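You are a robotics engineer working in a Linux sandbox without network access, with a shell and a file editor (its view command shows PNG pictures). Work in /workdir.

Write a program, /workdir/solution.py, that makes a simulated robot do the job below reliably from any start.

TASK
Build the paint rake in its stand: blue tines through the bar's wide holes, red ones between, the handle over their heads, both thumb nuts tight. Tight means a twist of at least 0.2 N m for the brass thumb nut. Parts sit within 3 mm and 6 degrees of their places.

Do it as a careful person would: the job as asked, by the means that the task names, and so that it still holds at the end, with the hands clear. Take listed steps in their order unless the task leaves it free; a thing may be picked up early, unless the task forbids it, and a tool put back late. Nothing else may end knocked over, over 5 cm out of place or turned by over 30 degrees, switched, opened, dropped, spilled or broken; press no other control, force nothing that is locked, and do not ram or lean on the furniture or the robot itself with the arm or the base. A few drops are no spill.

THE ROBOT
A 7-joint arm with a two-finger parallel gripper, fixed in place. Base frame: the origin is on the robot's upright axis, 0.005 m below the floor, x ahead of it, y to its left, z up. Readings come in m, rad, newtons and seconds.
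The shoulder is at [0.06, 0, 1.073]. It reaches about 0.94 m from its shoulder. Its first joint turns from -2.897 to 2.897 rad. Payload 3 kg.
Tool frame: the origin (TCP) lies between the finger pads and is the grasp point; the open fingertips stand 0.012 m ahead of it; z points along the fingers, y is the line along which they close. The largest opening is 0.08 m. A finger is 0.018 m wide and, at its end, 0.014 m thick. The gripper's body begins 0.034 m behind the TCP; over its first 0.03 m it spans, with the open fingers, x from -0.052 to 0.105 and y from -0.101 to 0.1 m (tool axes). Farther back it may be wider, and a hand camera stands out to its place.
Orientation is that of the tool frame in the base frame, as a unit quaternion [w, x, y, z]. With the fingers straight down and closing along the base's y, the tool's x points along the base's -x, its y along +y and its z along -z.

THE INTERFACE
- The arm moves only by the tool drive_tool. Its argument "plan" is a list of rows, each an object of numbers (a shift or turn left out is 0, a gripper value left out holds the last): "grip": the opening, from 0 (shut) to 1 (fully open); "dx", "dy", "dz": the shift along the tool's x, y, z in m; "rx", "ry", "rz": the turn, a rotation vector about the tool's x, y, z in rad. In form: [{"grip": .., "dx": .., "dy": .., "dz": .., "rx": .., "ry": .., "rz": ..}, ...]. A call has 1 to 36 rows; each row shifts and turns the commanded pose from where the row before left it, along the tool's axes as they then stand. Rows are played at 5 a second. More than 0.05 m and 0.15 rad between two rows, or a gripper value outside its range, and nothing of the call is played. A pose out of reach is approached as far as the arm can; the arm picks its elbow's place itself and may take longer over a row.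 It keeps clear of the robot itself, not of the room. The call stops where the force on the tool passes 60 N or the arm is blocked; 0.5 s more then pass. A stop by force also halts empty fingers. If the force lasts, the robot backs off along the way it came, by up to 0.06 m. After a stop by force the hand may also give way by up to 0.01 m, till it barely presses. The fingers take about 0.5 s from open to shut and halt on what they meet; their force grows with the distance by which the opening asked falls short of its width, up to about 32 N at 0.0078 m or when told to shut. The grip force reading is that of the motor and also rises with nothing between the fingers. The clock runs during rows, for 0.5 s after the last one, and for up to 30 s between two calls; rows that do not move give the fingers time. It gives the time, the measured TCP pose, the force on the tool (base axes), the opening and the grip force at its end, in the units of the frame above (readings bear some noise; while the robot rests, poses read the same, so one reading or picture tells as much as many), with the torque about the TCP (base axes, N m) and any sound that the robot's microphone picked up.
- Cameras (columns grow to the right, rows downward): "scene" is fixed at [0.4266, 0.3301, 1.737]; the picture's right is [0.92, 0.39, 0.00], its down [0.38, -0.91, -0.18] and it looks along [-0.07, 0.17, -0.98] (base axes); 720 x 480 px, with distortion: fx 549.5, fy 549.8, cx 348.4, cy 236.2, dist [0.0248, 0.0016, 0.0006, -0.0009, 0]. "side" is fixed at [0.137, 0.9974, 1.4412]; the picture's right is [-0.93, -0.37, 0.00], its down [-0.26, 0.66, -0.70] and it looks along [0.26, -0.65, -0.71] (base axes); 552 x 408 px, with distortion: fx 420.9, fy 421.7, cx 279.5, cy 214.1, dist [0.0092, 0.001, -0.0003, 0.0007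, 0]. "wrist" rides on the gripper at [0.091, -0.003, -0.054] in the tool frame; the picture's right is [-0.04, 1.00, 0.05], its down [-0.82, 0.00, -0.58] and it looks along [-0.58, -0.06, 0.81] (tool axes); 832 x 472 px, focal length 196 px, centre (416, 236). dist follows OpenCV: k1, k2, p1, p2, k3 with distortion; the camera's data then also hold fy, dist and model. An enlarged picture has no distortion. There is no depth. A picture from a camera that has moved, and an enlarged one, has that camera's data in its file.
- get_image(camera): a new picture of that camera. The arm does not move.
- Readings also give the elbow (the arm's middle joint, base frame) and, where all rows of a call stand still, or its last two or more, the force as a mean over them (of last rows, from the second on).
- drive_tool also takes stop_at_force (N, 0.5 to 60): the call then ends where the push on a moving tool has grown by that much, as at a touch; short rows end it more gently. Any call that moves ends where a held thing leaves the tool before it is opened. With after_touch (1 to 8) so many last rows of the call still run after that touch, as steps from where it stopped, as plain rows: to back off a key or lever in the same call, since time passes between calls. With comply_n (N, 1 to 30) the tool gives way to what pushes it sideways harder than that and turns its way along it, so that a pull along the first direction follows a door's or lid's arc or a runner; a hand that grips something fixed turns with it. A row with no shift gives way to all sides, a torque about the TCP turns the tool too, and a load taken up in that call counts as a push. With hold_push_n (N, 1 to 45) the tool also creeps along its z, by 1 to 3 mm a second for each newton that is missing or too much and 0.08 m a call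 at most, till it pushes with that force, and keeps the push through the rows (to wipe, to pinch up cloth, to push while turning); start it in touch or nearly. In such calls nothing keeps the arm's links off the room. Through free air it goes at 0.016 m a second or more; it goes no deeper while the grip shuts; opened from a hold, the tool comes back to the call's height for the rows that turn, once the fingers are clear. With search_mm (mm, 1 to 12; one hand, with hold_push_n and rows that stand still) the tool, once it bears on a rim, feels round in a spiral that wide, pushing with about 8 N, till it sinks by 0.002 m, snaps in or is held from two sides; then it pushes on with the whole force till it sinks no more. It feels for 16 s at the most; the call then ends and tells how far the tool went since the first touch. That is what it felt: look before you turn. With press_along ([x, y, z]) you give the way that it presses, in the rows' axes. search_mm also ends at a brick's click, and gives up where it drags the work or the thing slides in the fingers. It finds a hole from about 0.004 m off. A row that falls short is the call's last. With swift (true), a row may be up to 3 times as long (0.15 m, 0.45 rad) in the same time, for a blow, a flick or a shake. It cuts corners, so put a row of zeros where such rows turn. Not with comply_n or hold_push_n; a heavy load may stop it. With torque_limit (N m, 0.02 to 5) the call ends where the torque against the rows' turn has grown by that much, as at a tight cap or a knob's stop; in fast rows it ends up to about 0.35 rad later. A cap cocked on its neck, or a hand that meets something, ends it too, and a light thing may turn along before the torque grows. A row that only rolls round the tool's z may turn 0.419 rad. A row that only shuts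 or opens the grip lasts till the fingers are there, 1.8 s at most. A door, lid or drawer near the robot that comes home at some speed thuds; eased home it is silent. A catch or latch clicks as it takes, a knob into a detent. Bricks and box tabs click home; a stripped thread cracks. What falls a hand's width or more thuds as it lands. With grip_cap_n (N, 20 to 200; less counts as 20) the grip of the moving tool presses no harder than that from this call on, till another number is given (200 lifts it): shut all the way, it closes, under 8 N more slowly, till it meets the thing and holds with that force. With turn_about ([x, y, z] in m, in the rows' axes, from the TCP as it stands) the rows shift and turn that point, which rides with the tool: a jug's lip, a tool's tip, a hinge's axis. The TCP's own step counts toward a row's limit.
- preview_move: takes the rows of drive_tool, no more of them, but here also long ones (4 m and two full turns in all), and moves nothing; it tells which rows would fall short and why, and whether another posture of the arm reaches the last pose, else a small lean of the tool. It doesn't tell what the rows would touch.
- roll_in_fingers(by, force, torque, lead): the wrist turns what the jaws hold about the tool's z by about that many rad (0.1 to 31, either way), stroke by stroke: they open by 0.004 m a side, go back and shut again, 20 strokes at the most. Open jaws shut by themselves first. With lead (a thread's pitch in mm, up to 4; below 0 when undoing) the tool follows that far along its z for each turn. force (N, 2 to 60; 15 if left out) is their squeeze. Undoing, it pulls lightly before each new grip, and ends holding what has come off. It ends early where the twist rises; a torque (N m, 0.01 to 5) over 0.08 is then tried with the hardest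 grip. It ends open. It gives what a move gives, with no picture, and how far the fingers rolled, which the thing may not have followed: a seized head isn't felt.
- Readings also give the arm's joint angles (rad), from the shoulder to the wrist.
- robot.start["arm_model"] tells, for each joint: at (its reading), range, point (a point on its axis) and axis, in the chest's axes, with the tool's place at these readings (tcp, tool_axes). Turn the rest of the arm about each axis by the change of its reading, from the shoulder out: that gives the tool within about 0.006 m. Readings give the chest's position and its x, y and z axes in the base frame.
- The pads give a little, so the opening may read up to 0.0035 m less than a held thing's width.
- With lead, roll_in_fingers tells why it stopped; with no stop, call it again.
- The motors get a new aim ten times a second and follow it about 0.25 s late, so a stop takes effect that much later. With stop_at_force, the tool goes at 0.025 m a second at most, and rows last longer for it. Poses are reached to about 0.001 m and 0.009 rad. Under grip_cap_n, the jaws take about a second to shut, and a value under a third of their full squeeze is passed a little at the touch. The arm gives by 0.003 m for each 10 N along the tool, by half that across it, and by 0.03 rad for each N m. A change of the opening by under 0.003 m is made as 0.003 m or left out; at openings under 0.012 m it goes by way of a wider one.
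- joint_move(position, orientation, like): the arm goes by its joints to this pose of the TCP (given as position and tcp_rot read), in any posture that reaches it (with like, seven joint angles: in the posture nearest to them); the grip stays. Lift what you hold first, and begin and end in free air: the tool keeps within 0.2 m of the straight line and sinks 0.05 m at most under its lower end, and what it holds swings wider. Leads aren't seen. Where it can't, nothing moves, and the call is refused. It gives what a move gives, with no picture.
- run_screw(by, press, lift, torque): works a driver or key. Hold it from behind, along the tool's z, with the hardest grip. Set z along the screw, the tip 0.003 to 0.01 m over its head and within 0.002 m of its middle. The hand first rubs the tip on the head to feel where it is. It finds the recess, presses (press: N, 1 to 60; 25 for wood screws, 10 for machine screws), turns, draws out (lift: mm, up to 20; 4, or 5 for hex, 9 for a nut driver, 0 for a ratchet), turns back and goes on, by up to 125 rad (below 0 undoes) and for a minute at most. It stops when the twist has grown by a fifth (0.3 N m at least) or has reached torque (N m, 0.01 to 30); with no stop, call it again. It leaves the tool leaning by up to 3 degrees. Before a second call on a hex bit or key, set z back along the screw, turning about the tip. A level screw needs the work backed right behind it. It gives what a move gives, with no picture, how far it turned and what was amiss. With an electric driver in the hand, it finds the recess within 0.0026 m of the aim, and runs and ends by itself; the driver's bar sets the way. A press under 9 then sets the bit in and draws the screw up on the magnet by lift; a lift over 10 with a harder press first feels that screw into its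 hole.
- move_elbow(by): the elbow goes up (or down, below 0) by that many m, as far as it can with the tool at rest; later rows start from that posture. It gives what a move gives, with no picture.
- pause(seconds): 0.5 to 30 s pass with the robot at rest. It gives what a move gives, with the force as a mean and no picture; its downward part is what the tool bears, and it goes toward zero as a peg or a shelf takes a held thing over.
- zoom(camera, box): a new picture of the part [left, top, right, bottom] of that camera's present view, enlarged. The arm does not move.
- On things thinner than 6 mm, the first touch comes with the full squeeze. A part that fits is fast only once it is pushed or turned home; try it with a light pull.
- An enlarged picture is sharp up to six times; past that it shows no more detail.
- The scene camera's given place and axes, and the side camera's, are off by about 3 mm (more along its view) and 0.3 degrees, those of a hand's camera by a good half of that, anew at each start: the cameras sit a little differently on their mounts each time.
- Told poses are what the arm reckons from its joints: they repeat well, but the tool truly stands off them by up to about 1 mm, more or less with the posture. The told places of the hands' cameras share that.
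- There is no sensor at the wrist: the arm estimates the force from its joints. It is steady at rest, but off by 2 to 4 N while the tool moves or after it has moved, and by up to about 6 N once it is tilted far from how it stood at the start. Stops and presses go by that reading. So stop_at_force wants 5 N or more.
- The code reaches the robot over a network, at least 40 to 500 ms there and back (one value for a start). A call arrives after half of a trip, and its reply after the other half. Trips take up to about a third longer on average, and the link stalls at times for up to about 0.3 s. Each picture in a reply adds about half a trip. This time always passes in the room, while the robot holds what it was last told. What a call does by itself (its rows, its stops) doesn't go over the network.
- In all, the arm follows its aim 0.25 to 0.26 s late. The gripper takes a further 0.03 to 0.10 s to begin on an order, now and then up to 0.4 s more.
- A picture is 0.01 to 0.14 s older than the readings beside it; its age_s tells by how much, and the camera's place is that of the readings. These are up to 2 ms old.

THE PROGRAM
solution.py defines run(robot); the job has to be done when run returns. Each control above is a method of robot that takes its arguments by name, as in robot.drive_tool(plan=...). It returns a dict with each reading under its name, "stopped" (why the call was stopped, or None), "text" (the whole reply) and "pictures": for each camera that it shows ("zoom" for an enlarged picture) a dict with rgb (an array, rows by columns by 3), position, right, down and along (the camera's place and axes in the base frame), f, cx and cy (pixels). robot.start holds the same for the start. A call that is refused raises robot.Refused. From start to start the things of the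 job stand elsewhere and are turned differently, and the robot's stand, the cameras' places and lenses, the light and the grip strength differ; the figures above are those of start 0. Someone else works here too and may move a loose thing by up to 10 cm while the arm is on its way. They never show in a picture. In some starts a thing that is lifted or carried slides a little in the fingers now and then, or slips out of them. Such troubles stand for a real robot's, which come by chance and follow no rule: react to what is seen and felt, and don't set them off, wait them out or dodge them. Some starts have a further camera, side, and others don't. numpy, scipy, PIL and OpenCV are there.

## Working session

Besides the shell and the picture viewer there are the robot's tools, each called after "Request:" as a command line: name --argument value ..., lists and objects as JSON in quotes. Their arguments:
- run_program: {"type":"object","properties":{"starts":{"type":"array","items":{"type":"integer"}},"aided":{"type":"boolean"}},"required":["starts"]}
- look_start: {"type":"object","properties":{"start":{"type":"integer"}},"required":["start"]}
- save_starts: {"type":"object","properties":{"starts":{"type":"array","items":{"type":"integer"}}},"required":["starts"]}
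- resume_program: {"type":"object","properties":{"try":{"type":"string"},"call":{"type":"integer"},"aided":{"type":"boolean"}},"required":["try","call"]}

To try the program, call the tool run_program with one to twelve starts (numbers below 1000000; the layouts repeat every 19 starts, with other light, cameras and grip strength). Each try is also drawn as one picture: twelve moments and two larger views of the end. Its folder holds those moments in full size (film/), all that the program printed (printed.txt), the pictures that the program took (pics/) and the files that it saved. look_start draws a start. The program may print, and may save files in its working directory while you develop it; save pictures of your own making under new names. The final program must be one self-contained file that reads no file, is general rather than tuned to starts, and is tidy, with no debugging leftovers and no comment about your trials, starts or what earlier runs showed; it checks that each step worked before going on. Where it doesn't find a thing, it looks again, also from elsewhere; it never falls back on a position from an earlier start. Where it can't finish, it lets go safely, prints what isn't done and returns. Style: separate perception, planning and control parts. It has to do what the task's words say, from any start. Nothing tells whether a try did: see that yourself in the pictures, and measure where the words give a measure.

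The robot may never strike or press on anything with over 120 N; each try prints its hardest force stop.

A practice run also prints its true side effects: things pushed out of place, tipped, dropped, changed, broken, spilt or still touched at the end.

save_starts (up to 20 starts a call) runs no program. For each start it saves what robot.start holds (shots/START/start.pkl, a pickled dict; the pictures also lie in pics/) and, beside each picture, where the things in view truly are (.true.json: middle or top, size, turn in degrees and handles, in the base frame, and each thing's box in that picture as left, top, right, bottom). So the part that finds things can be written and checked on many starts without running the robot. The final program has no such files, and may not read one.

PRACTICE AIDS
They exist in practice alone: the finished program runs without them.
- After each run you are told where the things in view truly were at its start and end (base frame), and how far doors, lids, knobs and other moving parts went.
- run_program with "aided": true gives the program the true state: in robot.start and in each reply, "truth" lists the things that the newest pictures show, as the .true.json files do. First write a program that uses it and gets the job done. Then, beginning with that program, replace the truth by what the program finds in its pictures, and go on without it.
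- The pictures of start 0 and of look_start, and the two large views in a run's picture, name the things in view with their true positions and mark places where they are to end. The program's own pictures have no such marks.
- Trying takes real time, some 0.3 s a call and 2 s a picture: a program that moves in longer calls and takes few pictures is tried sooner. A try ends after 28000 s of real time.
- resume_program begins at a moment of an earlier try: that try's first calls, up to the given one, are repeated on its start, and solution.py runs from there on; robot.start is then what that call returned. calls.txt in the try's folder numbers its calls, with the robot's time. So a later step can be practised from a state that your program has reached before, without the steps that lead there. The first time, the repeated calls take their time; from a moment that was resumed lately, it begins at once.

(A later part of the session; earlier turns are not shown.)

View /workdir/v/m1.png

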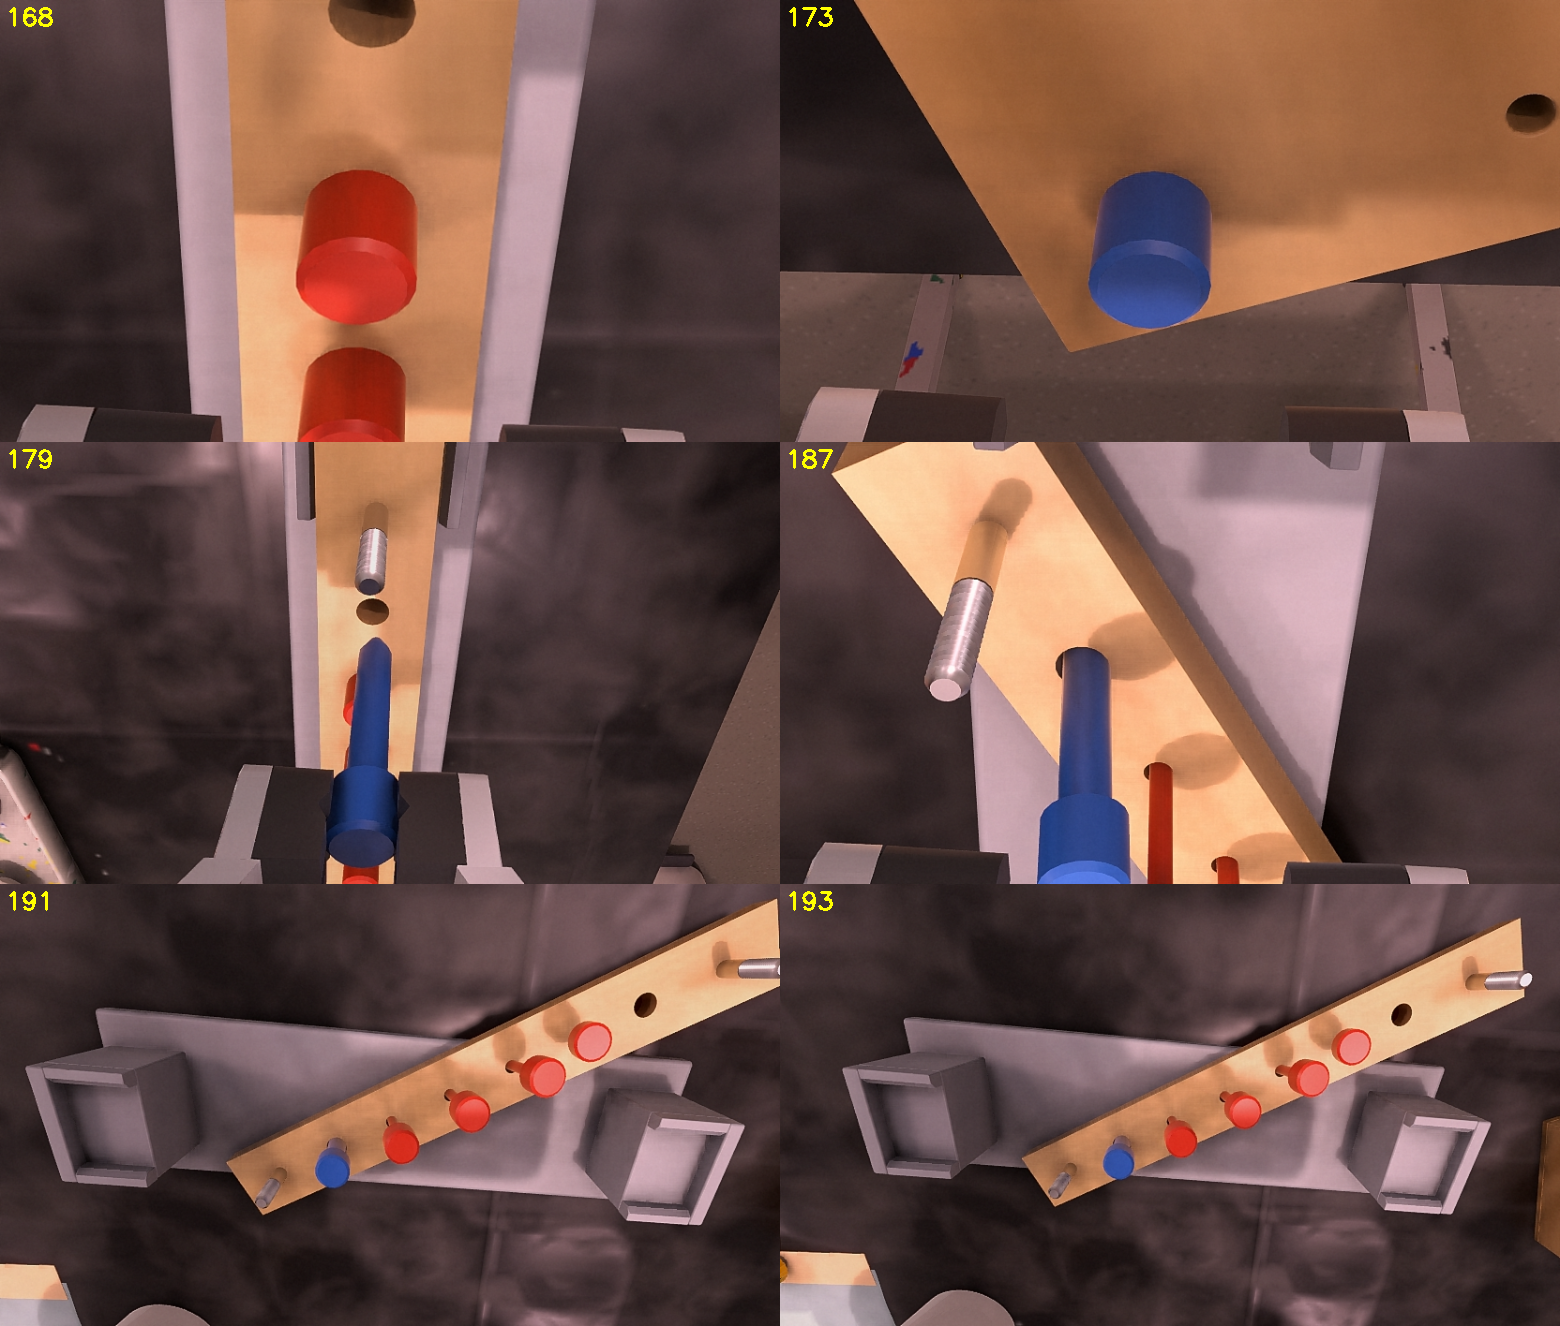

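```bash
cd /workdir && diff solution.py dev/final_036.py && echo same && sed -n 145,162p runs/036_start135/calls.txt | cut -c1-600 && cat runs/036_start135/printed.txt | head -50 && ls runs/036_start135
```

```text
same
145 215.9 s zoom
146 218.2 s drive_tool
147 219.2 s drive_tool
148 220.7 s drive_tool
149 223.9 s drive_tool
150 226.1 s drive_tool
151 226.2 s zoom
152 227.4 s drive_tool
153 230.7 s drive_tool
154 231.9 s drive_tool
155 234.5 s drive_tool
156 235.5 s drive_tool
157 236.7 s drive_tool
158 236.7 s zoom
159 237.8 s drive_tool
160 241.6 s drive_tool
161 241.7 s zoom
162 243.3 s drive_tool
tine 6 (blue): the bar is not in the stand
tine 6 (blue): the bar is not in the stand
tine 6 (blue): the bar is not in the stand
tine 6 (blue): the bar is not in the stand
tine 6 (blue): the bar is not in the stand
tine 6 (blue): the bar is not in the stand
tine 6 (blue): the bar is not in the stand
tine 6 (blue): the bar is not in the stand
Not done: tine 6 (blue), the handle, the first nut, the second nut, tightening the nuts, the last check
calls.txt
film
film.png
pics
printed.txt
solution.py
```

```bash
cd /workdir && wc -l src/* && cat src/70_job*
```

```text
    88 src/10_geometry.py
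   235 src/20_shapes.py
   173 src/30_fit.py
   242 src/40_detect.py
   143 src/45_measure.py
   348 src/50_planning.py
   194 src/60_control.py
   267 src/65_bench.py
   489 src/70_job.py
  2179 total
# =============================================================================
# Control: the job
# =============================================================================

ATTEMPTS = 8
TWIST_ASKED, TWIST_AIMED = 0.2, 0.33    # N m
THREAD_LEAD = 1.0 / (2 * np.pi)         # mm for each radian


class Job:
    def __init__(self, robot):
        self.robot = robot
        self.bench = Bench(robot)
        self.blocked = []       # grasps that the fingers did not get down to
        self.again = False      # whether the present step has gone wrong before

    def steps(self):
        return ([("finding the parts", self.bench.survey), ("the bar in the stand", self.seat_bar)]
                + [(f"tine {number} ({tine_colour(x)})", partial(self.set_tine, x))
                   for number, x in enumerate(HOLE_XS[::-1], 1)]
                + [("the handle", self.lay_handle),
                   ("the first nut", partial(self.start_nut, STUD_XS[0], 1.8)),
                   ("the second nut", partial(self.start_nut, STUD_XS[1], 0.7)),
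                   ("tightening the nuts", self.tighten_nuts), ("the last check", self.centre_rake)])

    def work(self, steps):
        """Does the steps in order.  Returns those that are not done."""
        for index, (name, step) in enumerate(steps):
            self.blocked = []
            trace('STEP', name, self)
            for attempt in range(ATTEMPTS):
                self.again = attempt > 0
                try:
                    step()
                    break
                except Exception as trouble:
                    print(f"{name}: {trouble}")
                    trace('TROUBLE', name, trouble)
                    with suppress(self.robot.api.Refused):
                        self.back_off()
                    trace('AGAIN', name, self)
            else:
                return steps[index:]
        return []

    def back_off(self):
        """Draws the hand up out of the work, and notes where a part was lost."""
        robot, bench = self.robot, self.bench
        robot.play([robot.aim] * 6)
        if bench.load and not robot.holds:
            lost = bench.held()
            bench.note(bench.load, lost.placed(upright(lost.pose.p, lost.pose.yaw)).standing_on(bench.table))
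            bench.load = None
        elif robot.holds and not bench.load:
            self.release()
        robot.play(path(robot.aim, robot.aim.at_height(max(bench.level(), robot.aim.p[2])), 15))
        if robot.contorted:
            robot.straighten(bench.level() + 200)

    def withdraw(self):
        """Puts down what the hand still holds and takes it well clear of the work."""
        robot, bench = self.robot, self.bench
        try:
            if bench.load:
                self.set_down()
        except Exception:
            robot.feel(robot.aim.at_height(bench.table), stride=4)
            self.release()
        robot.play(path(robot.aim, robot.aim.at_height(max(bench.table + 260, robot.aim.p[2])), 25))

    # ---- handling ----------------------------------------------------------

    def pick(self, kind, part, options):
        """Takes a part by the best of some grasps, after a last look at it."""
        robot, bench = self.robot, self.bench
        obstacles = bench.obstacles(part)
        grasp, opening = best_option(unlike(options, self.blocked), obstacles)
        hemmed_in = len(self.blocked) >= (1 if clearance(grasp, opening, obstacles) < 0 else 3)
        too_far = stretch(grasp) > FULL_REACH + 2 or forearm_clearance(grasp, obstacles) < 2
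        if too_far or hemmed_in and part.foot < bench.table + 15:
            self.rake_out(part)
            raise Failure("the part could not be grasped where it lay and has been drawn aside")
        self.blocked.append(grasp)
        bench.go(grasp.shifted(Z * 28), opening)
        seen = bench.last_look(kind, part)
        if seen is None:
            self.blocked.pop()
            raise Failure("the part does not lie as it was seen")
        if kind in PLATES:
            grasp = seen.pose @ part.pose.inverse() @ grasp
        else:
            grasp = grasp.shifted((seen.middle - part.middle) * [1, 1, 0])
        above = grasp.shifted(Z * 18)
        reached = robot.play(path(robot.aim, above, 4) + path(above, grasp, 4), stop_at_force=8)
        require(reached or robot.pose.p[2] < grasp.p[2] + (8 if kind in PLATES else 2), "the fingers' way is blocked")
        robot.set_jaws(0)
        width = {"bar": BAR_WIDTH, "handle": GRIP_WIDTH, "nut": 2 * NUT_RADIUS}.get(kind, 2 * HEAD_RADIUS)
        if not robot.holds or part.pose.tilt < 0.5 and abs(robot.opening - width * bench.scale[1]) > 3:
            robot.set_jaws(opening)
            raise Failure("the fingers missed the part")
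        self.blocked = []
        bench.take(kind, seen)

    def rake_out(self, part):
        """Draws a part to a better place under one fingertip."""
        robot, bench = self.robot, self.bench
        touch, shift = raking_plan(part, bench.spots, bench.obstacles(part))
        require(forearm_clearance(touch, bench.obstacles(part)) > -5, "the forearm has no room to reach the part")
        bench.go(within_reach(touch.shifted(Z * 25), FULL_REACH), WIDEST)
        robot.feel(touch.shifted(-Z), stride=3, force=10)
        require(robot.pose.p[2] < touch.p[2] + 4, "something is in the hand's way")
        robot.drag(shift, 9)
        robot.rise(25)
        self.blocked = []

    def release(self):
        self.robot.set_jaws(self.robot.opening + 12)
        self.bench.load = None

    def look_at_load(self, points=None):
        """Measures how the part sits in the fingers.  Returns the view, which holds some points too."""
        robot, bench = self.robot, self.bench
        require(robot.holds, "the part slipped out of the fingers")
        view = robot.look(None if points is None else np.vstack([bench.held().corners(), points]))
        part = held_part(view, bench.load, bench.grip, bench.scale)
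        trace('  in hand', view, part, bench.grip.p, (view.hand.pose.inverse() @ part.pose).p, np.degrees(turn_vector((view.hand.pose.inverse() @ part.pose).R @ FINGERS_DOWN)))
        if part.support > 0.45:
            bench.grip = view.hand.pose.inverse() @ part.pose
        return replace(view, load=bench.held(view.hand.pose))

    def lower_load(self, attitude):
        """Lowers what the hand holds on to a free place of the table, well within reach."""
        robot, bench = self.robot, self.bench
        require(bench.spots, "no free place is known")
        options = parking_options(bench.held(Pose()), attitude, robot.opening + 12, bench.spots, bench.obstacles())
        facing = facing_and_lean(robot.aim)[0]
        goal, _ = best_option([(tool, opening, drawback + abs(facing_and_lean(tool)[0] - facing))
                               for tool, opening, drawback in options], bench.obstacles())
        bench.go(goal.shifted(Z * 14))
        robot.feel(goal.shifted(-Z * 1.5), stride=2)
        require(robot.holds, "the part slipped out of the fingers")
        bench.note(bench.load, bench.held().standing_on(bench.table))

    def set_down(self, pitch=None):
        """Puts down what the hand holds, with the tool pitched as now or as told."""
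        robot = self.robot
        pitch = np.arcsin(robot.aim.R[2, 0]) if pitch is None else pitch
        self.lower_load(turn(Y * np.clip(pitch, LEAST_PITCH, MOST_PITCH)))
        self.release()
        robot.play([robot.aim] * 4)
        robot.rise(30, stride=10)

    def tip_over(self):
        """Leans a long part on its edge and pushes it over, towards upright."""
        robot, bench = self.robot, self.bench
        self.lower_load(turn(X * np.copysign(MOST_LEAN, -bench.grip.R[1, 2])))
        robot.grip, bench.load = robot.opening + 7, None
        robot.play(path(robot.aim, robot.aim.shifted(Z - 28 * unit(robot.aim.R[:, 2] * [1, 1, 0])), 2))
        robot.rise(50, stride=10)

    def fetch_long_part(self, kind):
        """Takes the bar or the handle, after righting it if it has rolled over."""
        for _ in range(4):
            part = self.bench.locate(kind)
            if not quarter_turns(part):
                self.pick(kind, part, bar_grasps(part) if kind == "bar" else handle_grasps(part))
                return
            self.pick(kind, part, edge_grasps(kind, part))
            self.tip_over()
        raise Failure(f"the {kind} cannot be set upright")

    def place_long_part(self, kind, find_seat, headroom):
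        """Fetches the bar or the handle and brings it down on its seat.  Returns the seat."""
        robot, bench = self.robot, self.bench
        seat, offsets = find_seat(), probing_offsets(1.3)
        if not bench.load:
            self.fetch_long_part(kind)
        for count, offset in enumerate(offsets[:3] + offsets[:1] + offsets[3:9]):
            seat = find_seat() if count == 3 else seat
            seat = turned_towards(seat, facing_along(seat))
            above = (seat.pose @ bench.grip.inverse()).shifted(Z * (headroom + 30))
            robot.travel(above, bench.level(above) if self.again or count == 3 else above.p[2])
            self.look_at_load()
            goal = seat.pose @ Pose(p=offset) @ bench.grip.inverse()
            robot.settle(goal.shifted(Z * (headroom + 3)), bench.grip([(-110, 0, 0), (110, 0, 0)]), 0.45)
            robot.feel(goal.shifted(-Z * 8), stride=1.5)
            trace('  down', robot.pose.p - goal.p)
            require(robot.holds, "the part slipped out of the fingers")
            require(robot.pose.p[2] > goal.p[2] - 5, "the stand is no longer where it was")
            if robot.pose.p[2] < goal.p[2] + 3.3:
                return seat
            robot.move(robot.aim.at_height(goal.p[2] + headroom + 15), stride=10)
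        raise Failure("the part does not go down on its seat")

    # ---- the bar -----------------------------------------------------------

    def seat_bar(self):
        robot, bench = self.robot, self.bench
        if bench.bar:
            bench.note("stand", bench.bar.carrying("stand", -Z * SEAT).standing_on(bench.table))
            bench.seen["bar"], bench.bar = [bench.bar], None
        seat = self.place_long_part("bar", lambda: bench.locate("stand").carrying("bar", Z * SEAT),
                                    (STAND_TOP - SEAT) * bench.scale[2])
        pull = pull_needed(seat.at([(x, 0, NUT_SEAT + FINGERTIP) for x in STUD_XS]))
        if pull.any():
            robot.pull(pull, 40)
        seat = bench.held()
        self.release()
        bench.bar, bench.seen["stand"] = seat.placed(upright(seat.pose.p, seat.pose.yaw)), []
        bar = fit([bench.inspect_rake()], bench.bar, RESTING, 3)
        trace('bar seated', bar, bar.pose.p[2] - bench.table - SEAT * bench.scale[2])
        require(np.abs(bar.at([(x, 0, -SEAT) for x in STUD_XS])[:, 2] - bench.table).max() < 3.5,
                "the bar lies on the stand's rim")

    # ---- the tines ---------------------------------------------------------

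    def draw_tine(self, colour):
        """Draws a tine out of the block, which is first pulled nearer if it is out of reach."""
        robot, bench = self.robot, self.bench
        heads = {seat: bench.seen["block"][0].carrying("head", seat) for seat in BLOCK_SEATS if bench.stock[seat]}
        seats = sorted(heads, key=lambda seat: length(heads[seat].pose.p - SHOULDER))
        pull = pull_needed([head.pose.p + Z * FINGERTIP for head in heads.values()])
        if pull.any():
            self.pick(bench.stock[seats[0]], heads[seats[0]], makeshift_grasps(heads[seats[0]]))
            robot.pull(pull, 25)
            self.release()
            raise Failure("the block was out of reach and has been drawn nearer")
        seat = next(seat for seat in seats if bench.stock[seat] == colour)
        self.pick(colour, heads[seat], upright_grasps(heads[seat], 24, bench.bar.pose.yaw))
        bench.stock[seat] = None
        bench.grip = Pose(FINGERS_DOWN, bench.grip.p * Z)
        robot.rise(SHAFT * bench.scale[2] + 8)

    def gather_tine(self, colour):
        """Picks up a tine that has fallen, so that the leaning hand can hold it upright."""
        bench = self.bench
        for reluctance in (50, 200, 400, 400):
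            tine = bench.locate(colour)
            self.pick(colour, tine, fallen_tine_grasps(tine, reluctance))
            if abs(righting_pitch(bench.grip)) < 0.9 and length(bench.grip(Z * HEAD_TOP / 2)) < 14:
                return
            self.set_down()
        raise Failure("the fallen tine cannot be taken by its head")

    def fetch_tine(self, x):
        bench, colour = self.bench, tine_colour(x)
        if self.again or colour not in bench.stock.values():
            bench.take_stock()
        left = list(bench.stock.values()).count(colour)
        wanted = sum(tine_colour(hole) == colour for hole in HOLE_XS if hole <= x)
        if not left or left < wanted and bench.seen.get(colour):
            self.gather_tine(colour)
        else:
            self.draw_tine(colour)

    def insert_tine(self, x):
        """Feels the tine into its hole: all the way, or half way if the hand has to lean."""
        robot, bench = self.robot, self.bench
        shaft, yaw = Z * SHAFT * bench.scale[2], bench.bar.pose.yaw
        leaning = abs(righting_pitch(bench.grip)) > 0.35
        end = shaft / 2 if leaning else -Z * 1.5

        def seated(facing):
            return upright(bench.bar.at((x, 0, BAR_TOP)), facing) @ bench.grip.inverse()

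        if leaning:
            options = [(seated(facing).shifted(end), 30, 0) for facing in all_round(10)]
            yaw = (best_option(options, bench.obstacles())[0] @ bench.grip).yaw
        bench.go(seated(yaw).shifted(shaft + Z * 12))
        for offset in [np.zeros(3)] + probing_offsets(2.0):
            view = self.look_at_load(bench.bar.at([(x - 35, y, BAR_TOP) for y in (-20, 20)]))
            require(leaning or bench.track_bar(view), "the stand is no longer where it was")
            goal = seated(yaw)
            robot.settle(goal.shifted(shaft + Z * 2 + offset), bench.grip([-shaft]), 0.5)
            robot.feel(goal.shifted(shaft - Z * 10 + offset))
            if robot.pose.p[2] < (goal.p + shaft)[2] - 5:
                robot.feel(goal.shifted(shaft - Z * 14 + leaning * offset), stride=2, force=12)
                robot.feel(goal.shifted(end + leaning * offset), stride=3, force=12)
                trace('  tine down', robot.pose.p - goal.p)
                if leaning or robot.pose.p[2] < goal.p[2] + 15:
                    return
            robot.move(robot.aim.at_height((goal.p + shaft)[2] + 12), stride=10)
        raise Failure("the tine does not go into its hole")

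    def press_home(self, x):
        """Presses down a tine that stands high in this hole.  Tells whether one sits there afterwards."""
        robot, bench = self.robot, self.bench
        for _ in range(3):
            head = head_in_bar(bench.inspect_rake(), bench.bar, x, SHAFT - 8)
            seat = bench.bar.at((x, 0, BAR_TOP))
            if head is None or head.pose.p[2] < seat[2] + 2:
                return head is not None
            touching = tool_at(head.at(Z * HEAD_TOP) + Z * FINGERTIP, bench.bar.pose.yaw)
            bench.go(touching.shifted(Z * 10), 0)
            robot.feel(touching.shifted(seat - head.pose.p - Z * 2), stride=2, force=12)
        raise Failure("the tine sticks in its hole")

    def set_tine(self, x):
        robot, bench = self.robot, self.bench
        if bench.load:
            bench.inspect_rake()
        if bench.load or not (self.again and self.press_home(x)):
            if not bench.load:
                self.fetch_tine(x)
            self.insert_tine(x)
            self.release()
            robot.rise(30)
            seat = bench.bar.carrying("head", (x, 0, BAR_TOP))
            head = head_in_bar(robot.look(seat.corners(), 25), bench.bar, x, 0)
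            require(head and head.support > 0.7 and head.pose.p[2] < seat.pose.p[2] + 1.5 or self.press_home(x),
                    "the tine is not in its hole")
        bench.seen[tine_colour(x)] = []
        bench.fitted.append(("head", (x, 0, BAR_TOP)))

    # ---- the handle --------------------------------------------------------

    def find_handle_seat(self):
        self.bench.inspect_rake()
        return self.bench.bar.carrying("handle", HANDLE_SEAT)

    def handle_is_on(self):
        bench = self.bench
        view, seat = bench.inspect_rake(), bench.bar.carrying("handle", HANDLE_SEAT)
        handle = fit([view], seat, RESTING, 3, [bench.bar] + bench.rake("nut"))
        trace('handle seated', view, handle, seat.pose.inverse()(handle.pose.p))
        holes = [(x, 0, PLATE_TOP) for x in STUD_XS]
        return handle.support > 0.5 and np.abs(handle.at(holes) - seat.at(holes)).max() < 3

    def lay_handle(self):
        bench = self.bench
        if ("handle", HANDLE_SEAT) in bench.fitted:
            bench.note("handle", bench.bar.carrying(*bench.fitted.pop()))
        self.place_long_part("handle", self.find_handle_seat, (STUD_TOP - HANDLE_SEAT[2]) * bench.scale[2])
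        self.release()
        bench.fitted.append(("handle", HANDLE_SEAT))
        require(self.handle_is_on(), "the handle does not lie on the tines' heads")

    # ---- the nuts ----------------------------------------------------------

    def round_nut(self, gap):
        """The opening that leaves a gap on each side of a nut."""
        return 2 * (NUT_RADIUS * self.bench.scale[0] + gap)

    def fetch_nut(self):
        """Takes a nut upright, after bringing it nearer or turning it collar down if need be."""
        bench, opening = self.bench, self.round_nut(7)
        for reluctance in range(50, 301, 50):
            nut = bench.locate("nut")
            if nut.pose.tilt > 0.1:
                options = righting_grasps(nut, opening) + makeshift_grasps(nut, (0,), reluctance)
            else:
                options = upright_grasps(nut, opening, facing_across(bench.bar))
                options += makeshift_grasps(nut, (0, -10, 10, -20, 20), reluctance)
            self.pick("nut", nut, options)
            if abs(righting_pitch(bench.grip)) < 0.05 and abs(bench.grip.R[1, 2]) < 0.1:
                bench.grip = Pose(FINGERS_DOWN, bench.grip.p * Z)
                return
            self.set_down(righting_pitch(bench.grip))
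        raise Failure("the nut cannot be taken upright")

    def slip_on_nut(self, x):
        """Lowers the nut over its stud until it meets the thread, and gives it a first turn."""
        robot, bench = self.robot, self.bench
        stud, views = bench.bar.carrying("stud", (x, 0, 0)), []
        least, most = self.arc_round(bench.bar.carrying("nut", (x, 0, NUT_SEAT)))
        facing = np.clip(facing_across(bench.bar) + 0.6, min(least + 1.5, most), most)
        for yaw in (max(facing - 1.2, least), facing):
            bench.go(upright(stud.at(Z * STUD_TOP) + Z * 22, yaw) @ bench.grip.inverse())
            views.append(self.look_at_load(stud.corners()))
        found = fit(views, stud, freedom(2, 2, 1), 2.5)
        trace('  stud', views[0], found, found.pose.p - stud.pose.p)
        trace('  stud', views[1], found)
        require(found.support > 0.4, "the stand is no longer where it was")
        for offset in probing_offsets(1.1):
            goal = upright(found.at(Z * STUD_TOP) + offset, facing) @ bench.grip.inverse()
            robot.settle(goal.shifted(Z * 3), bench.grip([(0, 0, 0)]), 0.35)
            robot.feel(goal.shifted(-Z * 17))
            trace('  nut down', robot.pose.p - goal.p)
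            if robot.holds and robot.pose.p[2] < goal.p[2] - 5:
                bench.bar = bench.bar.placed(bench.bar.pose.shifted((found.pose.p - stud.pose.p) * [1, 1, 0]))
                nut, bench.load = bench.held(), None
                robot.run_on(min(1.5, facing - least), self.round_nut(4), 0.2)
                return self.nut_on_stud(nut.placed(upright(nut.pose.p, 0)), (0, -4, 4))
            robot.move(goal.shifted(Z * 8))
            self.look_at_load(stud.corners())
        raise Failure("the nut does not go over its stud")

    def arc_round(self, nut):
        return free_arc(nut.pose.p + Z * NUT_GRASP, self.round_nut(4), self.bench.obstacles(nut))

    def nut_on_stud(self, guess, rises=(0, -3, 3)):
        """The nut on a stud as the camera sees it from where it is, or None."""
        guesses = [guess.placed(guess.pose.shifted(Z * rise)) for rise in rises]
        view = self.robot.look(np.vstack([nut.corners() for nut in guesses]), 15)
        nut = best_fit([view], guesses, freedom(1.5, 1.5, 3), 3)
        trace('  nut on stud', view, nut, 'gap', self.bench.bar.pose.inverse()(nut.pose.p)[2] - NUT_SEAT * nut.scale[2], view.hand.pose.inverse()(nut.pose.p))
        return nut if nut.support > 0.65 and is_brass(view, nut) else None

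    def reach_nut(self, x):
        """Lowers the open fingers round the nut on a stud.  Returns the nut, or None if there is none."""
        bench = self.bench
        bench.inspect_rake()
        seat = bench.bar.carrying("nut", (x, 0, NUT_SEAT))
        facing = np.clip(facing_across(bench.bar) + 1.0, *self.arc_round(seat))
        bench.go(tool_at(seat.pose.p + Z * 42, facing), self.round_nut(4))
        nut = self.nut_on_stud(seat, (0, 3, 6, 9))
        if nut:
            require(self.robot.feel(tool_at(nut.pose.p + Z * NUT_GRASP, facing), stride=4, force=9),
                    "something is in the fingers' way")
        return nut

    def swing_back(self, nut, angle):
        """Turns the open fingers back round a nut for a stroke.  Returns the turn that there is room for."""
        least, most = self.arc_round(nut)
        facing = np.clip(facing_and_lean(self.robot.aim)[0], min(least + angle, most), most)
        self.robot.swing_to(tool_at(nut.pose.p + Z * NUT_GRASP, facing))
        return min(angle, facing - least)

    def run_down(self, x, nut, slack):
        """Runs the nut between the open fingers down to `slack` above the handle."""
        for _ in range(5):
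            require(nut, "the nut is not on its stud")
            goal = self.bench.bar.at((x, 0, NUT_SEAT))[2] + slack
            if nut.pose.p[2] < goal + 0.3:
                return
            goal = max(goal, nut.pose.p[2] - 2.9)
            for _ in range(12):
                if nut.pose.p[2] > goal + 0.1:
                    angle = self.swing_back(nut, (nut.pose.p[2] - goal) / THREAD_LEAD)
                    turned = self.robot.run_on(angle, self.round_nut(4))
                    nut = nut.placed(nut.pose.shifted(-Z * THREAD_LEAD * turned))
            nut = self.nut_on_stud(nut)
        raise Failure("the nut does not run down its thread")

    def start_nut(self, x, slack):
        """Screws a nut on loosely: one tight nut alone would lever the handle up."""
        bench, nut = self.bench, None
        if bench.load:
            bench.inspect_rake()
        elif self.again:
            nut = self.reach_nut(x)
        if not (nut or bench.load):
            self.fetch_nut()
        self.run_down(x, nut or self.slip_on_nut(x), slack)
        bench.fitted.append(("nut", (x, 0, NUT_SEAT)))

    def tighten_nut(self, x):
        """Turns a nut until it resists firmly or the pads slip on it.  Returns the twist reached."""
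        nut, twists, idle, turned = self.reach_nut(x), [0.0], [self.robot.moment], 0
        while turned < 14 and max(twists) < TWIST_AIMED and sum(twist > TWIST_ASKED for twist in twists) < 2:
            require(nut, "a nut is not on its stud")
            angle = self.swing_back(nut, 1.9 if twists[-1] > TWIST_ASKED else 2.9)
            twists.append(self.robot.wind(angle, self.round_nut(4), TWIST_AIMED + 0.03, idle))
            nut, turned = self.nut_on_stud(nut), turned + max(angle, 1)
        trace('tightened', x, np.array(twists), nut)
        return max(twists)

    def tighten_nuts(self):
        """Tightens the nuts in turn, twice over, since each may settle the handle under the other."""
        if not self.again:
            self.run_down(STUD_XS[0], self.reach_nut(STUD_XS[0]), 0.7)
        twists = [self.tighten_nut(x) for x in STUD_XS * (1 if self.again else 2)]
        require(min(twists[-2:]) > TWIST_ASKED, "a nut does not get tight")
        print("The nuts held twists of {:.2f} and {:.2f} N m.".format(*twists[-2:]))

    def centre_rake(self):
        """Checks the finished rake, and shifts it back if the twisting has pushed it aside in the stand."""
        robot, bench = self.robot, self.bench
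        for _ in range(3):
            require(self.handle_is_on(), "the handle does not lie on the tines' heads")
            offset = (bench.stand.pose.p - bench.bar.pose.p) * [1, 1, 0]
            trace('off centre', offset)
            if length(offset) < 1.2:
                return
            handle = bench.bar.carrying("handle", HANDLE_SEAT)
            grasp, opening = best_option(handle_grasps(handle), bench.obstacles(handle))
            bench.go(grasp.shifted(Z * 28), opening)
            robot.feel(grasp, stride=4)
            robot.set_jaws(0)
            robot.feel(grasp.shifted(offset), stride=0.3, force=15)
            self.release()
        require(length(offset) < 3, "the rake sits askew in the stand")


def run(robot):
    job = Job(Robot(robot))
    left = job.work(job.steps())
    job.withdraw()
    print("Not done: " + ", ".join(name for name, _ in left) if left else "The rake is built and both nuts are tight.")
```

```bash
cd /workdir && cat src/60_control.py && cat > solution.py <<'EOF'
import numpy as np


def run(robot):
    s = robot.start
    print(s.get("text"))
    r = robot.get_image(camera="wrist")
    for t in r.get("truth", []):
        print(str(t)[:260])
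    r = robot.get_image(camera="scene")
EOF
```

```text
# =============================================================================
# Control: the robot
# =============================================================================

class Failure(Exception):
    """A step could not be done."""


def require(condition, complaint):
    if not condition:
        raise Failure(complaint)


class Robot:
    """The robot's controls in millimetres and absolute poses."""

    def __init__(self, api):
        self.api = api
        self.reply = api.pause(seconds=0.5)
        self.aim = self.pose
        self.grip = self.opening
        self.home = self.joints
        self.mount_error = np.zeros(6)
        self.lens = make_view(api.get_image(camera="wrist")["pictures"]["wrist"], self.hand)
        self.mount = self.pose.inverse() @ self.lens.camera

    @property
    def pose(self):
        w, *xyz = self.reply["tcp_rot"]
        return Pose(Rotation.from_quat([*xyz, w]).as_matrix(), 1000 * np.array(self.reply["position"]))

    @property
    def joints(self):
        return list(self.reply["joint angles"])

    @property
    def contorted(self):
        """Whether the elbow has swung far aside, or the wrist has turned over in passing its straight position."""
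        return abs(self.joints[2]) > 1.3 or abs(self.joints[4]) > 1.6 or self.joints[5] < 0

    @property
    def opening(self):
        return 1000 * self.reply["opening"]

    @property
    def moment(self):
        return self.reply["moment"][2]

    @property
    def hand(self):
        return hand_model(self.pose, self.opening)

    @property
    def holds(self):
        return self.grip == 0 and self.opening > 1

    def look_from_above(self):
        return make_view(self.api.get_image(camera="scene")["pictures"]["scene"], self.hand)

    def look(self, points=None, margin=12):
        """A picture of the hand camera, enlarged to hold the points with a margin in pixels."""
        size = np.array(self.lens.rgb.shape[1::-1])
        share, middle = 1.0, size / 2
        if points is not None:
            pixels = np.clip(replace(self.lens, camera=self.pose @ self.mount).project(points), 0, size)
            share = max(*(np.ptp(pixels, axis=0) + 2 * margin) / size, 1 / 6)
            middle = (pixels.min(0) + pixels.max(0)) / 2
        if share > 0.9:
            picture = self.api.get_image(camera="wrist")["pictures"]["wrist"]
        else:
            corner = np.clip(middle - share * size / 2, 0, size * (1 - share))
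            box = [int(value) for value in (*corner, *(corner + share * size))]
            picture = self.api.zoom(camera="wrist", box=box)["pictures"]["zoom"]
        view = make_view(picture, self.hand)
        hand = hand_model(view.camera @ self.mount.inverse(), self.opening)
        return replace(view, hand=hand).corrected(self.mount_error)

    def play(self, poses, **options):
        """Drives through the poses.  Tells whether the way was free."""
        for first in range(0, len(poses), 36):
            rows, aim = [], self.aim
            for pose in poses[first:first + 36]:
                step, aim = aim.inverse() @ pose, pose
                numbers = np.round([*step.p / 1000, *turn_vector(step.R), min(self.grip / WIDEST, 1)], 7)
                rows.append(dict(zip(("dx", "dy", "dz", "rx", "ry", "rz", "grip"), numbers.tolist())))
            self.reply = self.api.drive_tool(plan=rows, **options)
            self.aim = aim
            if self.reply["stopped"] or length(self.pose.p - aim.p) > 5 + 0.4 * length(self.reply["wrist_force"]):
                self.aim = self.pose
                return False
        return True

    def move(self, *goals, opening=None, stride=40):
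        """Moves through free air and learns a little of how the arm stands off its aim."""
        self.grip = self.grip if opening is None else opening
        legs = [pose for start, end in zip((self.aim, *goals), goals) for pose in path(start, end, stride)]
        if not self.play(legs + [goals[-1]]):
            raise Failure(f"a move was cut short ({self.reply['stopped']})")
        error = self.aim.inverse() @ self.pose
        trace('      moved', error.p, turn_vector(error.R) * 1000)
        self.aim = self.aim.nudged(0.4 * np.concatenate([error.p, turn_vector(error.R)]))

    def travel(self, goal, level, opening=None):
        """Goes up to at least `level`, across, and gently down to the goal."""
        level = max(level, min(self.aim.p[2], goal.p[2]))
        up, over = (within_reach(pose.at_height(level), FULL_REACH) if pose.p[2] < level else pose
                    for pose in (self.aim, goal))
        if opening is not None and opening > self.grip + 1 and self.aim.p[2] < level - 5:
            self.move(up)
        self.move(up, over, opening=opening)
        require(level <= goal.p[2] or self.feel(goal, stride=10, force=15), "something is in the hand's way")

    def straighten(self, height):
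        """Brings the arm back to the kind of posture in which it started, with the tool upright."""
        goal = within_reach(tool_at(self.aim.at_height(height).p, facing_and_lean(self.aim)[0]), 600)
        like = [bearing(goal.p), *self.home[1:6], -ROLL_MIDDLE - wrist_roll(goal.p, facing_and_lean(goal)[0])]
        self.reply = self.api.joint_move(position=(goal.p / 1000).tolist(), like=like,
                                         orientation=np.roll(Rotation.from_matrix(goal.R).as_quat(), 1).tolist())
        self.aim = self.pose

    def settle(self, goal, points, tolerance):
        """Comes down to the goal until some points of the tool lie right, seen from above."""
        self.move(goal.shifted(Z * 5), goal)
        for _ in range(5):
            error = np.linalg.norm((self.pose(points) - goal(points))[:, :2], axis=1).max()
            trace('    settle', error)
            if error < tolerance:
                return
            self.move(goal.shifted(Z * 5), goal)

    def feel(self, goal, stride=1.0, force=7):
        """Goes slowly to the goal, or until a touch.  Tells whether it got there."""
        return self.play(path(self.aim, goal, stride), stop_at_force=force)

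    def pull(self, shift, force):
        """Draws what the fingers hold along the table, farther by what the arm gives, and eases off."""
        self.feel(self.aim.shifted(shift + 8 * unit(shift)), stride=0.5, force=force)
        self.play(path(self.aim, Pose(self.aim.R, self.pose.p).at_height(self.aim.p[2]), 2))

    def drag(self, shift, force):
        """Moves sideways while pressing down."""
        self.play([self.aim] * 5 + path(self.aim, self.aim.shifted(shift), 2.5),
                  hold_push_n=force, press_along=(-self.aim.R[2]).tolist())
        self.aim = self.pose

    def rise(self, by, stride=20):
        self.move(self.aim.shifted(Z * by), stride=stride)

    def set_jaws(self, opening):
        self.grip = opening
        self.play([self.aim])

    def swing_to(self, goal):
        """Rolls the tool on the spot to the facing of a pose close by, and goes there."""
        self.play(spin(self.aim, facing_and_lean(self.aim)[0] - facing_and_lean(goal)[0]))
        self.move(goal)

    def let_go_of_nut(self, opening):
        """Opens and rolls back a little, which frees a pad that has caught in the knurls."""
        self.grip, eased = opening, self.aim.at_height(max(self.aim.p[2], self.pose.p[2]))
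        self.play([eased] * 4 + spin(eased, -0.4))

    def run_on(self, angle, opening, stride=0.41):
        """Grips a nut, turns it clockwise while it turns freely, and lets go.  Returns the turn."""
        self.set_jaws(0)
        facing, pressed = facing_and_lean(self.pose)[0], self.aim.shifted(-Z * 0.8)
        self.play([pressed] + spin(pressed, angle, stride), torque_limit=0.4)
        require(self.holds, "there is no nut between the fingers")
        turned = facing - facing_and_lean(self.pose)[0]
        self.let_go_of_nut(opening)
        trace('    stroke', turned)
        return turned

    def wind(self, angle, opening, twist, idle):
        """Grips a nut, turns it step by step up to a twist, and lets go.  Returns the twist reached.

        Pressing down keeps the stand from turning along.  `idle` collects readings of the
        moment with open fingers, which give its zero.
        """
        idle.append(self.moment)
        self.set_jaws(0)
        require(self.holds, "there is no nut between the fingers")
        self.play([self.aim.shifted(-Z * 2.5)])
        moments, step = [], 0.12
        while not moments or angle > 0 and peak_twist(moments, idle) < twist and not sustained(moments, idle):
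            self.play(spin(self.aim, step))
            moments.append(self.moment)
            angle, step = angle - step, 0.12 if self.moment - np.mean(idle) > 0.15 else 0.2
        self.let_go_of_nut(opening)
        idle.append(self.moment)
        trace('    wind', np.mean(idle), np.array(moments), peak_twist(moments, idle))
        return peak_twist(moments, idle)
```

Request:
resume_program --try "036_start135" --call 155 --aided true

```text
start 135: the program ran to its end; ended at 235 s after 2 calls; force stops 0; side effects: rake bar is still touched; rake tine is still touched; picture: runs/037_start135/film.png
truly, at the start (base frame, m): grey rake stand middle [0.388, 0.603, 0.749], turned -34.0 degrees; rake bar middle [0.343, 0.526, 0.742], turned -33.0 degrees; broad blue tine middle [0.181, 0.726, 0.751], turned -104.0 degrees; fine red tine middle [0.145, 0.734, 0.751], turned 125.0 degrees; fine red tine middle [0.217, 0.719, 0.751], turned 169.0 degrees; fine red tine middle [0.189, 0.766, 0.751], turned -108.0 degrees; fine red tine middle [0.225, 0.759, 0.751], turned 77.0 degrees; broad blue tine middle [0.153, 0.773, 0.751], turned -86.0 degrees; rake handle middle [0.57, 0.372, 0.738], turned -29.0 degrees; brass thumb nut middle [0.644, 0.558, 0.727], turned 21.0 degrees; brass thumb nut middle [0.6, 0.433, 0.727], turned 29.0 degrees; tine block middle [0.185, 0.746, 0.743], turned -11.0 degrees
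truly, at the end (base frame, m): grey rake stand middle [0.388, 0.603, 0.749], turned -34.0 degrees; rake bar middle [0.389, 0.603, 0.791], turned -34.0 degrees; broad blue tine middle [0.336, 0.639, 0.768], turned -88.0 degrees; fine red tine middle [0.379, 0.611, 0.768], turned 176.0 degrees; fine red tine middle [0.357, 0.625, 0.768], turned -150.0 degrees; fine red tine middle [0.422, 0.581, 0.768], turned -116.0 degrees; fine red tine middle [0.4, 0.596, 0.768], turned 67.0 degrees; broad blue tine middle [0.442, 0.566, 0.768], turned -86.0 degrees; rake handle middle [0.57, 0.372, 0.738], turned -29.0 degrees; brass thumb nut middle [0.644, 0.558, 0.727], turned 21.0 degrees; brass thumb nut middle [0.6, 0.433, 0.727], turned 29.0 degrees; white-tipped stir stick middle [0.56, 0.661, 0.786], turned 152.0 degrees; white paint cup middle [0.576, 0.653, 0.767], turned -48.0 degrees; rubber dabber middle [0.415, 0.818, 0.76], turned -29.0 degrees; tall clear cup middle [0.585, 0.807, 0.771], turned -88.0 degrees; brush pot middle [0.684, 0.753, 0.775], turned 123.0 degrees
bow: [0.2499, 0.2111, 1.2339]
joints allow a turn about the tool's z of: [4.014, -2.443]
chest position: [-0.0, 0.0, 1.073]
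chest axes: [[1.0, 0.0, 0.0], [0.0, 1.0, 0.0], [0.0, 0.0, 1.0]]
{'name': 'grey rake stand', 'centre': [0.388, 0.603, 0.749], 'size': [0.242, 0.065, 0.058], 'yaw': -34.0, 'tilt': 0, 'foot_top_z': [0.72, 0.778]}
{'name': 'rake bar', 'centre': [0.389, 0.603, 0.791], 'size': [0.221, 0.028, 0.043], 'yaw': -34.0, 'tilt': 0, 'foot_top_z': [0.77, 0.813]}
{'name': 'broad blue tine', 'centre': [0.336, 0.639, 0.768], 'size': [0.012, 0.012, 0.051], 'yaw': -88.0, 'tilt': 0, 'foot_top_z': [0.743, 0.793]}
{'name': 'fine red tine', 'centre': [0.379, 0.611, 0.768], 'size': [0.012, 0.012, 0.051], 'yaw': 176.0, 'tilt': 0, 'foot_top_z': [0.743, 0.793]}
{'name': 'fine red tine', 'centre': [0.357, 0.625, 0.768], 'size': [0.012, 0.012, 0.051], 'yaw': -150.0, 'tilt': 0, 'foot_top_z': [0.743, 0.793]}
{'name': 'fine red tine', 'centre': [0.422, 0.581, 0.768], 'size': [0.012, 0.012, 0.051], 'yaw': -116.0, 'tilt': 0, 'foot_top_z': [0.743, 0.793]}
{'name': 'fine red tine', 'centre': [0.4, 0.596, 0.768], 'size': [0.012, 0.012, 0.051], 'yaw': 67.0, 'tilt': 0, 'foot_top_z': [0.743, 0.793]}
{'name': 'broad blue tine', 'centre': [0.442, 0.566, 0.768], 'size': [0.012, 0.012, 0.051], 'yaw': -86.0, 'tilt': 1, 'foot_top_z': [0.743, 0.794]}
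{'name': 'rake handle', 'centre': [0.57, 0.372, 0.738], 'size': [0.221, 0.028, 0.036], 'yaw': -29.0, 'tilt': 0, 'foot_top_z': [0.72, 0.756]}
{'name': 'brass thumb nut', 'centre': [0.644, 0.558, 0.727], 'size': [0.024, 0.024, 0.013], 'yaw': 21.0, 'tilt': 0, 'foot_top_z': [0.72, 0.733]}
{'name': 'brass thumb nut', 'centre': [0.6, 0.433, 0.727], 'size': [0.024, 0.024, 0.013], 'yaw': 29.0, 'tilt': 0, 'foot_top_z': [0.72, 0.733]}
{'name': 'white-tipped stir stick', 'centre': [0.56, 0.661, 0.786], 'size': [0.145, 0.017, 0.002], 'yaw': 152.0, 'tilt': 57, 'foot_top_z': [0.724, 0.848]}
{'name': 'white paint cup', 'centre': [0.576, 0.653, 0.767], 'size': [0.08, 0.08, 0.093], 'yaw': -48.0, 'tilt': 0, 'foot_top_z': [0.72, 0.813]}
{'name': 'rubber dabber', 'centre': [0.415, 0.818, 0.76], 'size': [0.041, 0.041, 0.073], 'yaw': -29.0, 'tilt': 0, 'foot_top_z': [0.724, 0.797]}
{'name': 'tall clear cup', 'centre': [0.585, 0.807, 0.771], 'size': [0.071, 0.071, 0.101], 'yaw': -88.0, 'tilt': 0, 'foot_top_z': [0.72, 0.822]}
{'name': 'brush pot', 'centre': [0.684, 0.753, 0.775], 'size': [0.08, 0.078, 0.11], 'yaw': 123.0, 'tilt': 0, 'foot_top_z': [0.72, 0.83]}
```

```bash
cd /workdir && head -20 runs/037_start135/printed.txt | cut -c1-300 && cat > solution.py <<'EOF'
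import numpy as np


def run(robot):
    s = robot.start
    print({k: s[k] for k in ("position", "wrist_force", "moment", "opening", "grip_force", "stopped", "clock")})
    r = robot.get_image(camera="wrist")
    for t in r.get("truth", []):
        if 'bar' in t['name'] or 'blue' in t['name']:
            print(str(t)[:260])
EOF
```

```text
clock: 234.5
position: [0.4421, 0.567, 0.7954]
tcp_rot: [0.001, 0.955, -0.296, -0.008]
wrist_force: [-0.8, 0.8, 2.6]
moment: [-0.06, -0.22, 0.15]
opening: 0.0108
grip_force: 32.7
joint angles: [0.768, 0.806, 0.237, 1.63, -0.234, 0.74, -1.433]
elbow: [0.2499, 0.2111, 1.2339]
joints allow a turn about the tool's z of: [4.014, -2.443]
chest position: [-0.0, 0.0, 1.073]
chest axes: [[1.0, 0.0, 0.0], [0.0, 1.0, 0.0], [0.0, 0.0, 1.0]]
{'name': 'grey rake stand', 'centre': [0.388, 0.603, 0.749], 'size': [0.242, 0.065, 0.058], 'yaw': -34.0, 'tilt': 0, 'foot_top_z': [0.72, 0.778]}
{'name': 'rake bar', 'centre': [0.389, 0.603, 0.791], 'size': [0.221, 0.028, 0.043], 'yaw': -34.0, 'tilt': 0, 'foot_top_z': [0.77, 0.813]}
{'name': 'broad blue tine', 'centre': [0.336, 0.639, 0.768], 'size': [0.012, 0.012, 0.051], 'yaw': -88.0, 'tilt': 0, 'foot_top_z': [0.743, 0.793]}
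{'name': 'fine red tine', 'centre': [0.379, 0.611, 0.768], 'size': [0.012, 0.012, 0.051], 'yaw': 176.0, 'tilt': 0, 'foot_top_z': [0.743, 0.793]}
{'name': 'fine red tine', 'centre': [0.357, 0.625, 0.768], 'size': [0.012, 0.012, 0.051], 'yaw': -150.0, 'tilt': 0, 'foot_top_z': [0.743, 0.793]}
{'name': 'fine red tine', 'centre': [0.422, 0.581, 0.768], 'size': [0.012, 0.012, 0.051], 'yaw': -116.0, 'tilt': 0, 'foot_top_z': [0.743, 0.793]}
{'name': 'fine red tine', 'centre': [0.4, 0.596, 0.768], 'size': [0.012, 0.012, 0.051], 'yaw': 67.0, 'tilt': 0, 'foot_top_z': [0.743, 0.793]}
{'name': 'broad blue tine', 'centre': [0.442, 0.566, 0.768], 'size': [0.012, 0.012, 0.051], 'yaw': -86.0, 'tilt': 1, 'foot_top_z': [0.743, 0.794]}
```

Request:
resume_program --try "036_start135" --call 156 --aided true

```text
start 135: the program ran to its end; ended at 236 s after 1 calls; force stops 0; side effects: rake bar is still touched; picture: runs/038_start135/film.png
truly, at the start (base frame, m): grey rake stand middle [0.388, 0.603, 0.749], turned -34.0 degrees; rake bar middle [0.343, 0.526, 0.742], turned -33.0 degrees; broad blue tine middle [0.181, 0.726, 0.751], turned -104.0 degrees; fine red tine middle [0.145, 0.734, 0.751], turned 125.0 degrees; fine red tine middle [0.217, 0.719, 0.751], turned 169.0 degrees; fine red tine middle [0.189, 0.766, 0.751], turned -108.0 degrees; fine red tine middle [0.225, 0.759, 0.751], turned 77.0 degrees; broad blue tine middle [0.153, 0.773, 0.751], turned -86.0 degrees; rake handle middle [0.57, 0.372, 0.738], turned -29.0 degrees; brass thumb nut middle [0.644, 0.558, 0.727], turned 21.0 degrees; brass thumb nut middle [0.6, 0.433, 0.727], turned 29.0 degrees; tine block middle [0.185, 0.746, 0.743], turned -11.0 degrees
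truly, at the end (base frame, m): grey rake stand middle [0.388, 0.604, 0.749], turned -35.0 degrees; rake bar middle [0.389, 0.604, 0.792], turned -35.0 degrees; broad blue tine middle [0.338, 0.644, 0.77], turned -91.0 degrees; fine red tine middle [0.378, 0.612, 0.768], turned 174.0 degrees; fine red tine middle [0.357, 0.627, 0.768], turned -152.0 degrees; fine red tine middle [0.421, 0.582, 0.768], turned -113.0 degrees; fine red tine middle [0.4, 0.597, 0.768], turned 66.0 degrees; broad blue tine middle [0.443, 0.568, 0.768], turned -87.0 degrees; rake handle middle [0.57, 0.372, 0.738], turned -29.0 degrees; brass thumb nut middle [0.644, 0.558, 0.727], turned 21.0 degrees; brass thumb nut middle [0.6, 0.433, 0.727], turned 29.0 degrees; white-tipped stir stick middle [0.56, 0.661, 0.786], turned 152.0 degrees; white paint cup middle [0.576, 0.653, 0.767], turned -48.0 degrees; rubber dabber middle [0.415, 0.818, 0.76], turned -29.0 degrees; tall clear cup middle [0.585, 0.807, 0.771], turned -88.0 degrees; brush pot middle [0.684, 0.753, 0.775], turned 123.0 degrees
{'position': [0.4422, 0.567, 0.7958], 'wrist_force': [0.4, 0.4, 1.2], 'moment': [-0.11, 0.02, 0.02], 'opening': 0.0228, 'grip_force': 0.1, 'stopped': None, 'clock': 235.5}
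{'name': 'rake bar', 'centre': [0.389, 0.604, 0.791], 'size': [0.221, 0.028, 0.043], 'yaw': -35.0, 'tilt': 0, 'foot_top_z': [0.77, 0.813]}
{'name': 'broad blue tine', 'centre': [0.338, 0.645, 0.77], 'size': [0.012, 0.012, 0.051], 'yaw': -91.0, 'tilt': 0, 'foot_top_z': [0.744, 0.795]}
{'name': 'broad blue tine', 'centre': [0.443, 0.568, 0.768], 'size': [0.012, 0.012, 0.051], 'yaw': -87.0, 'tilt': 0, 'foot_top_z': [0.743, 0.793]}
```

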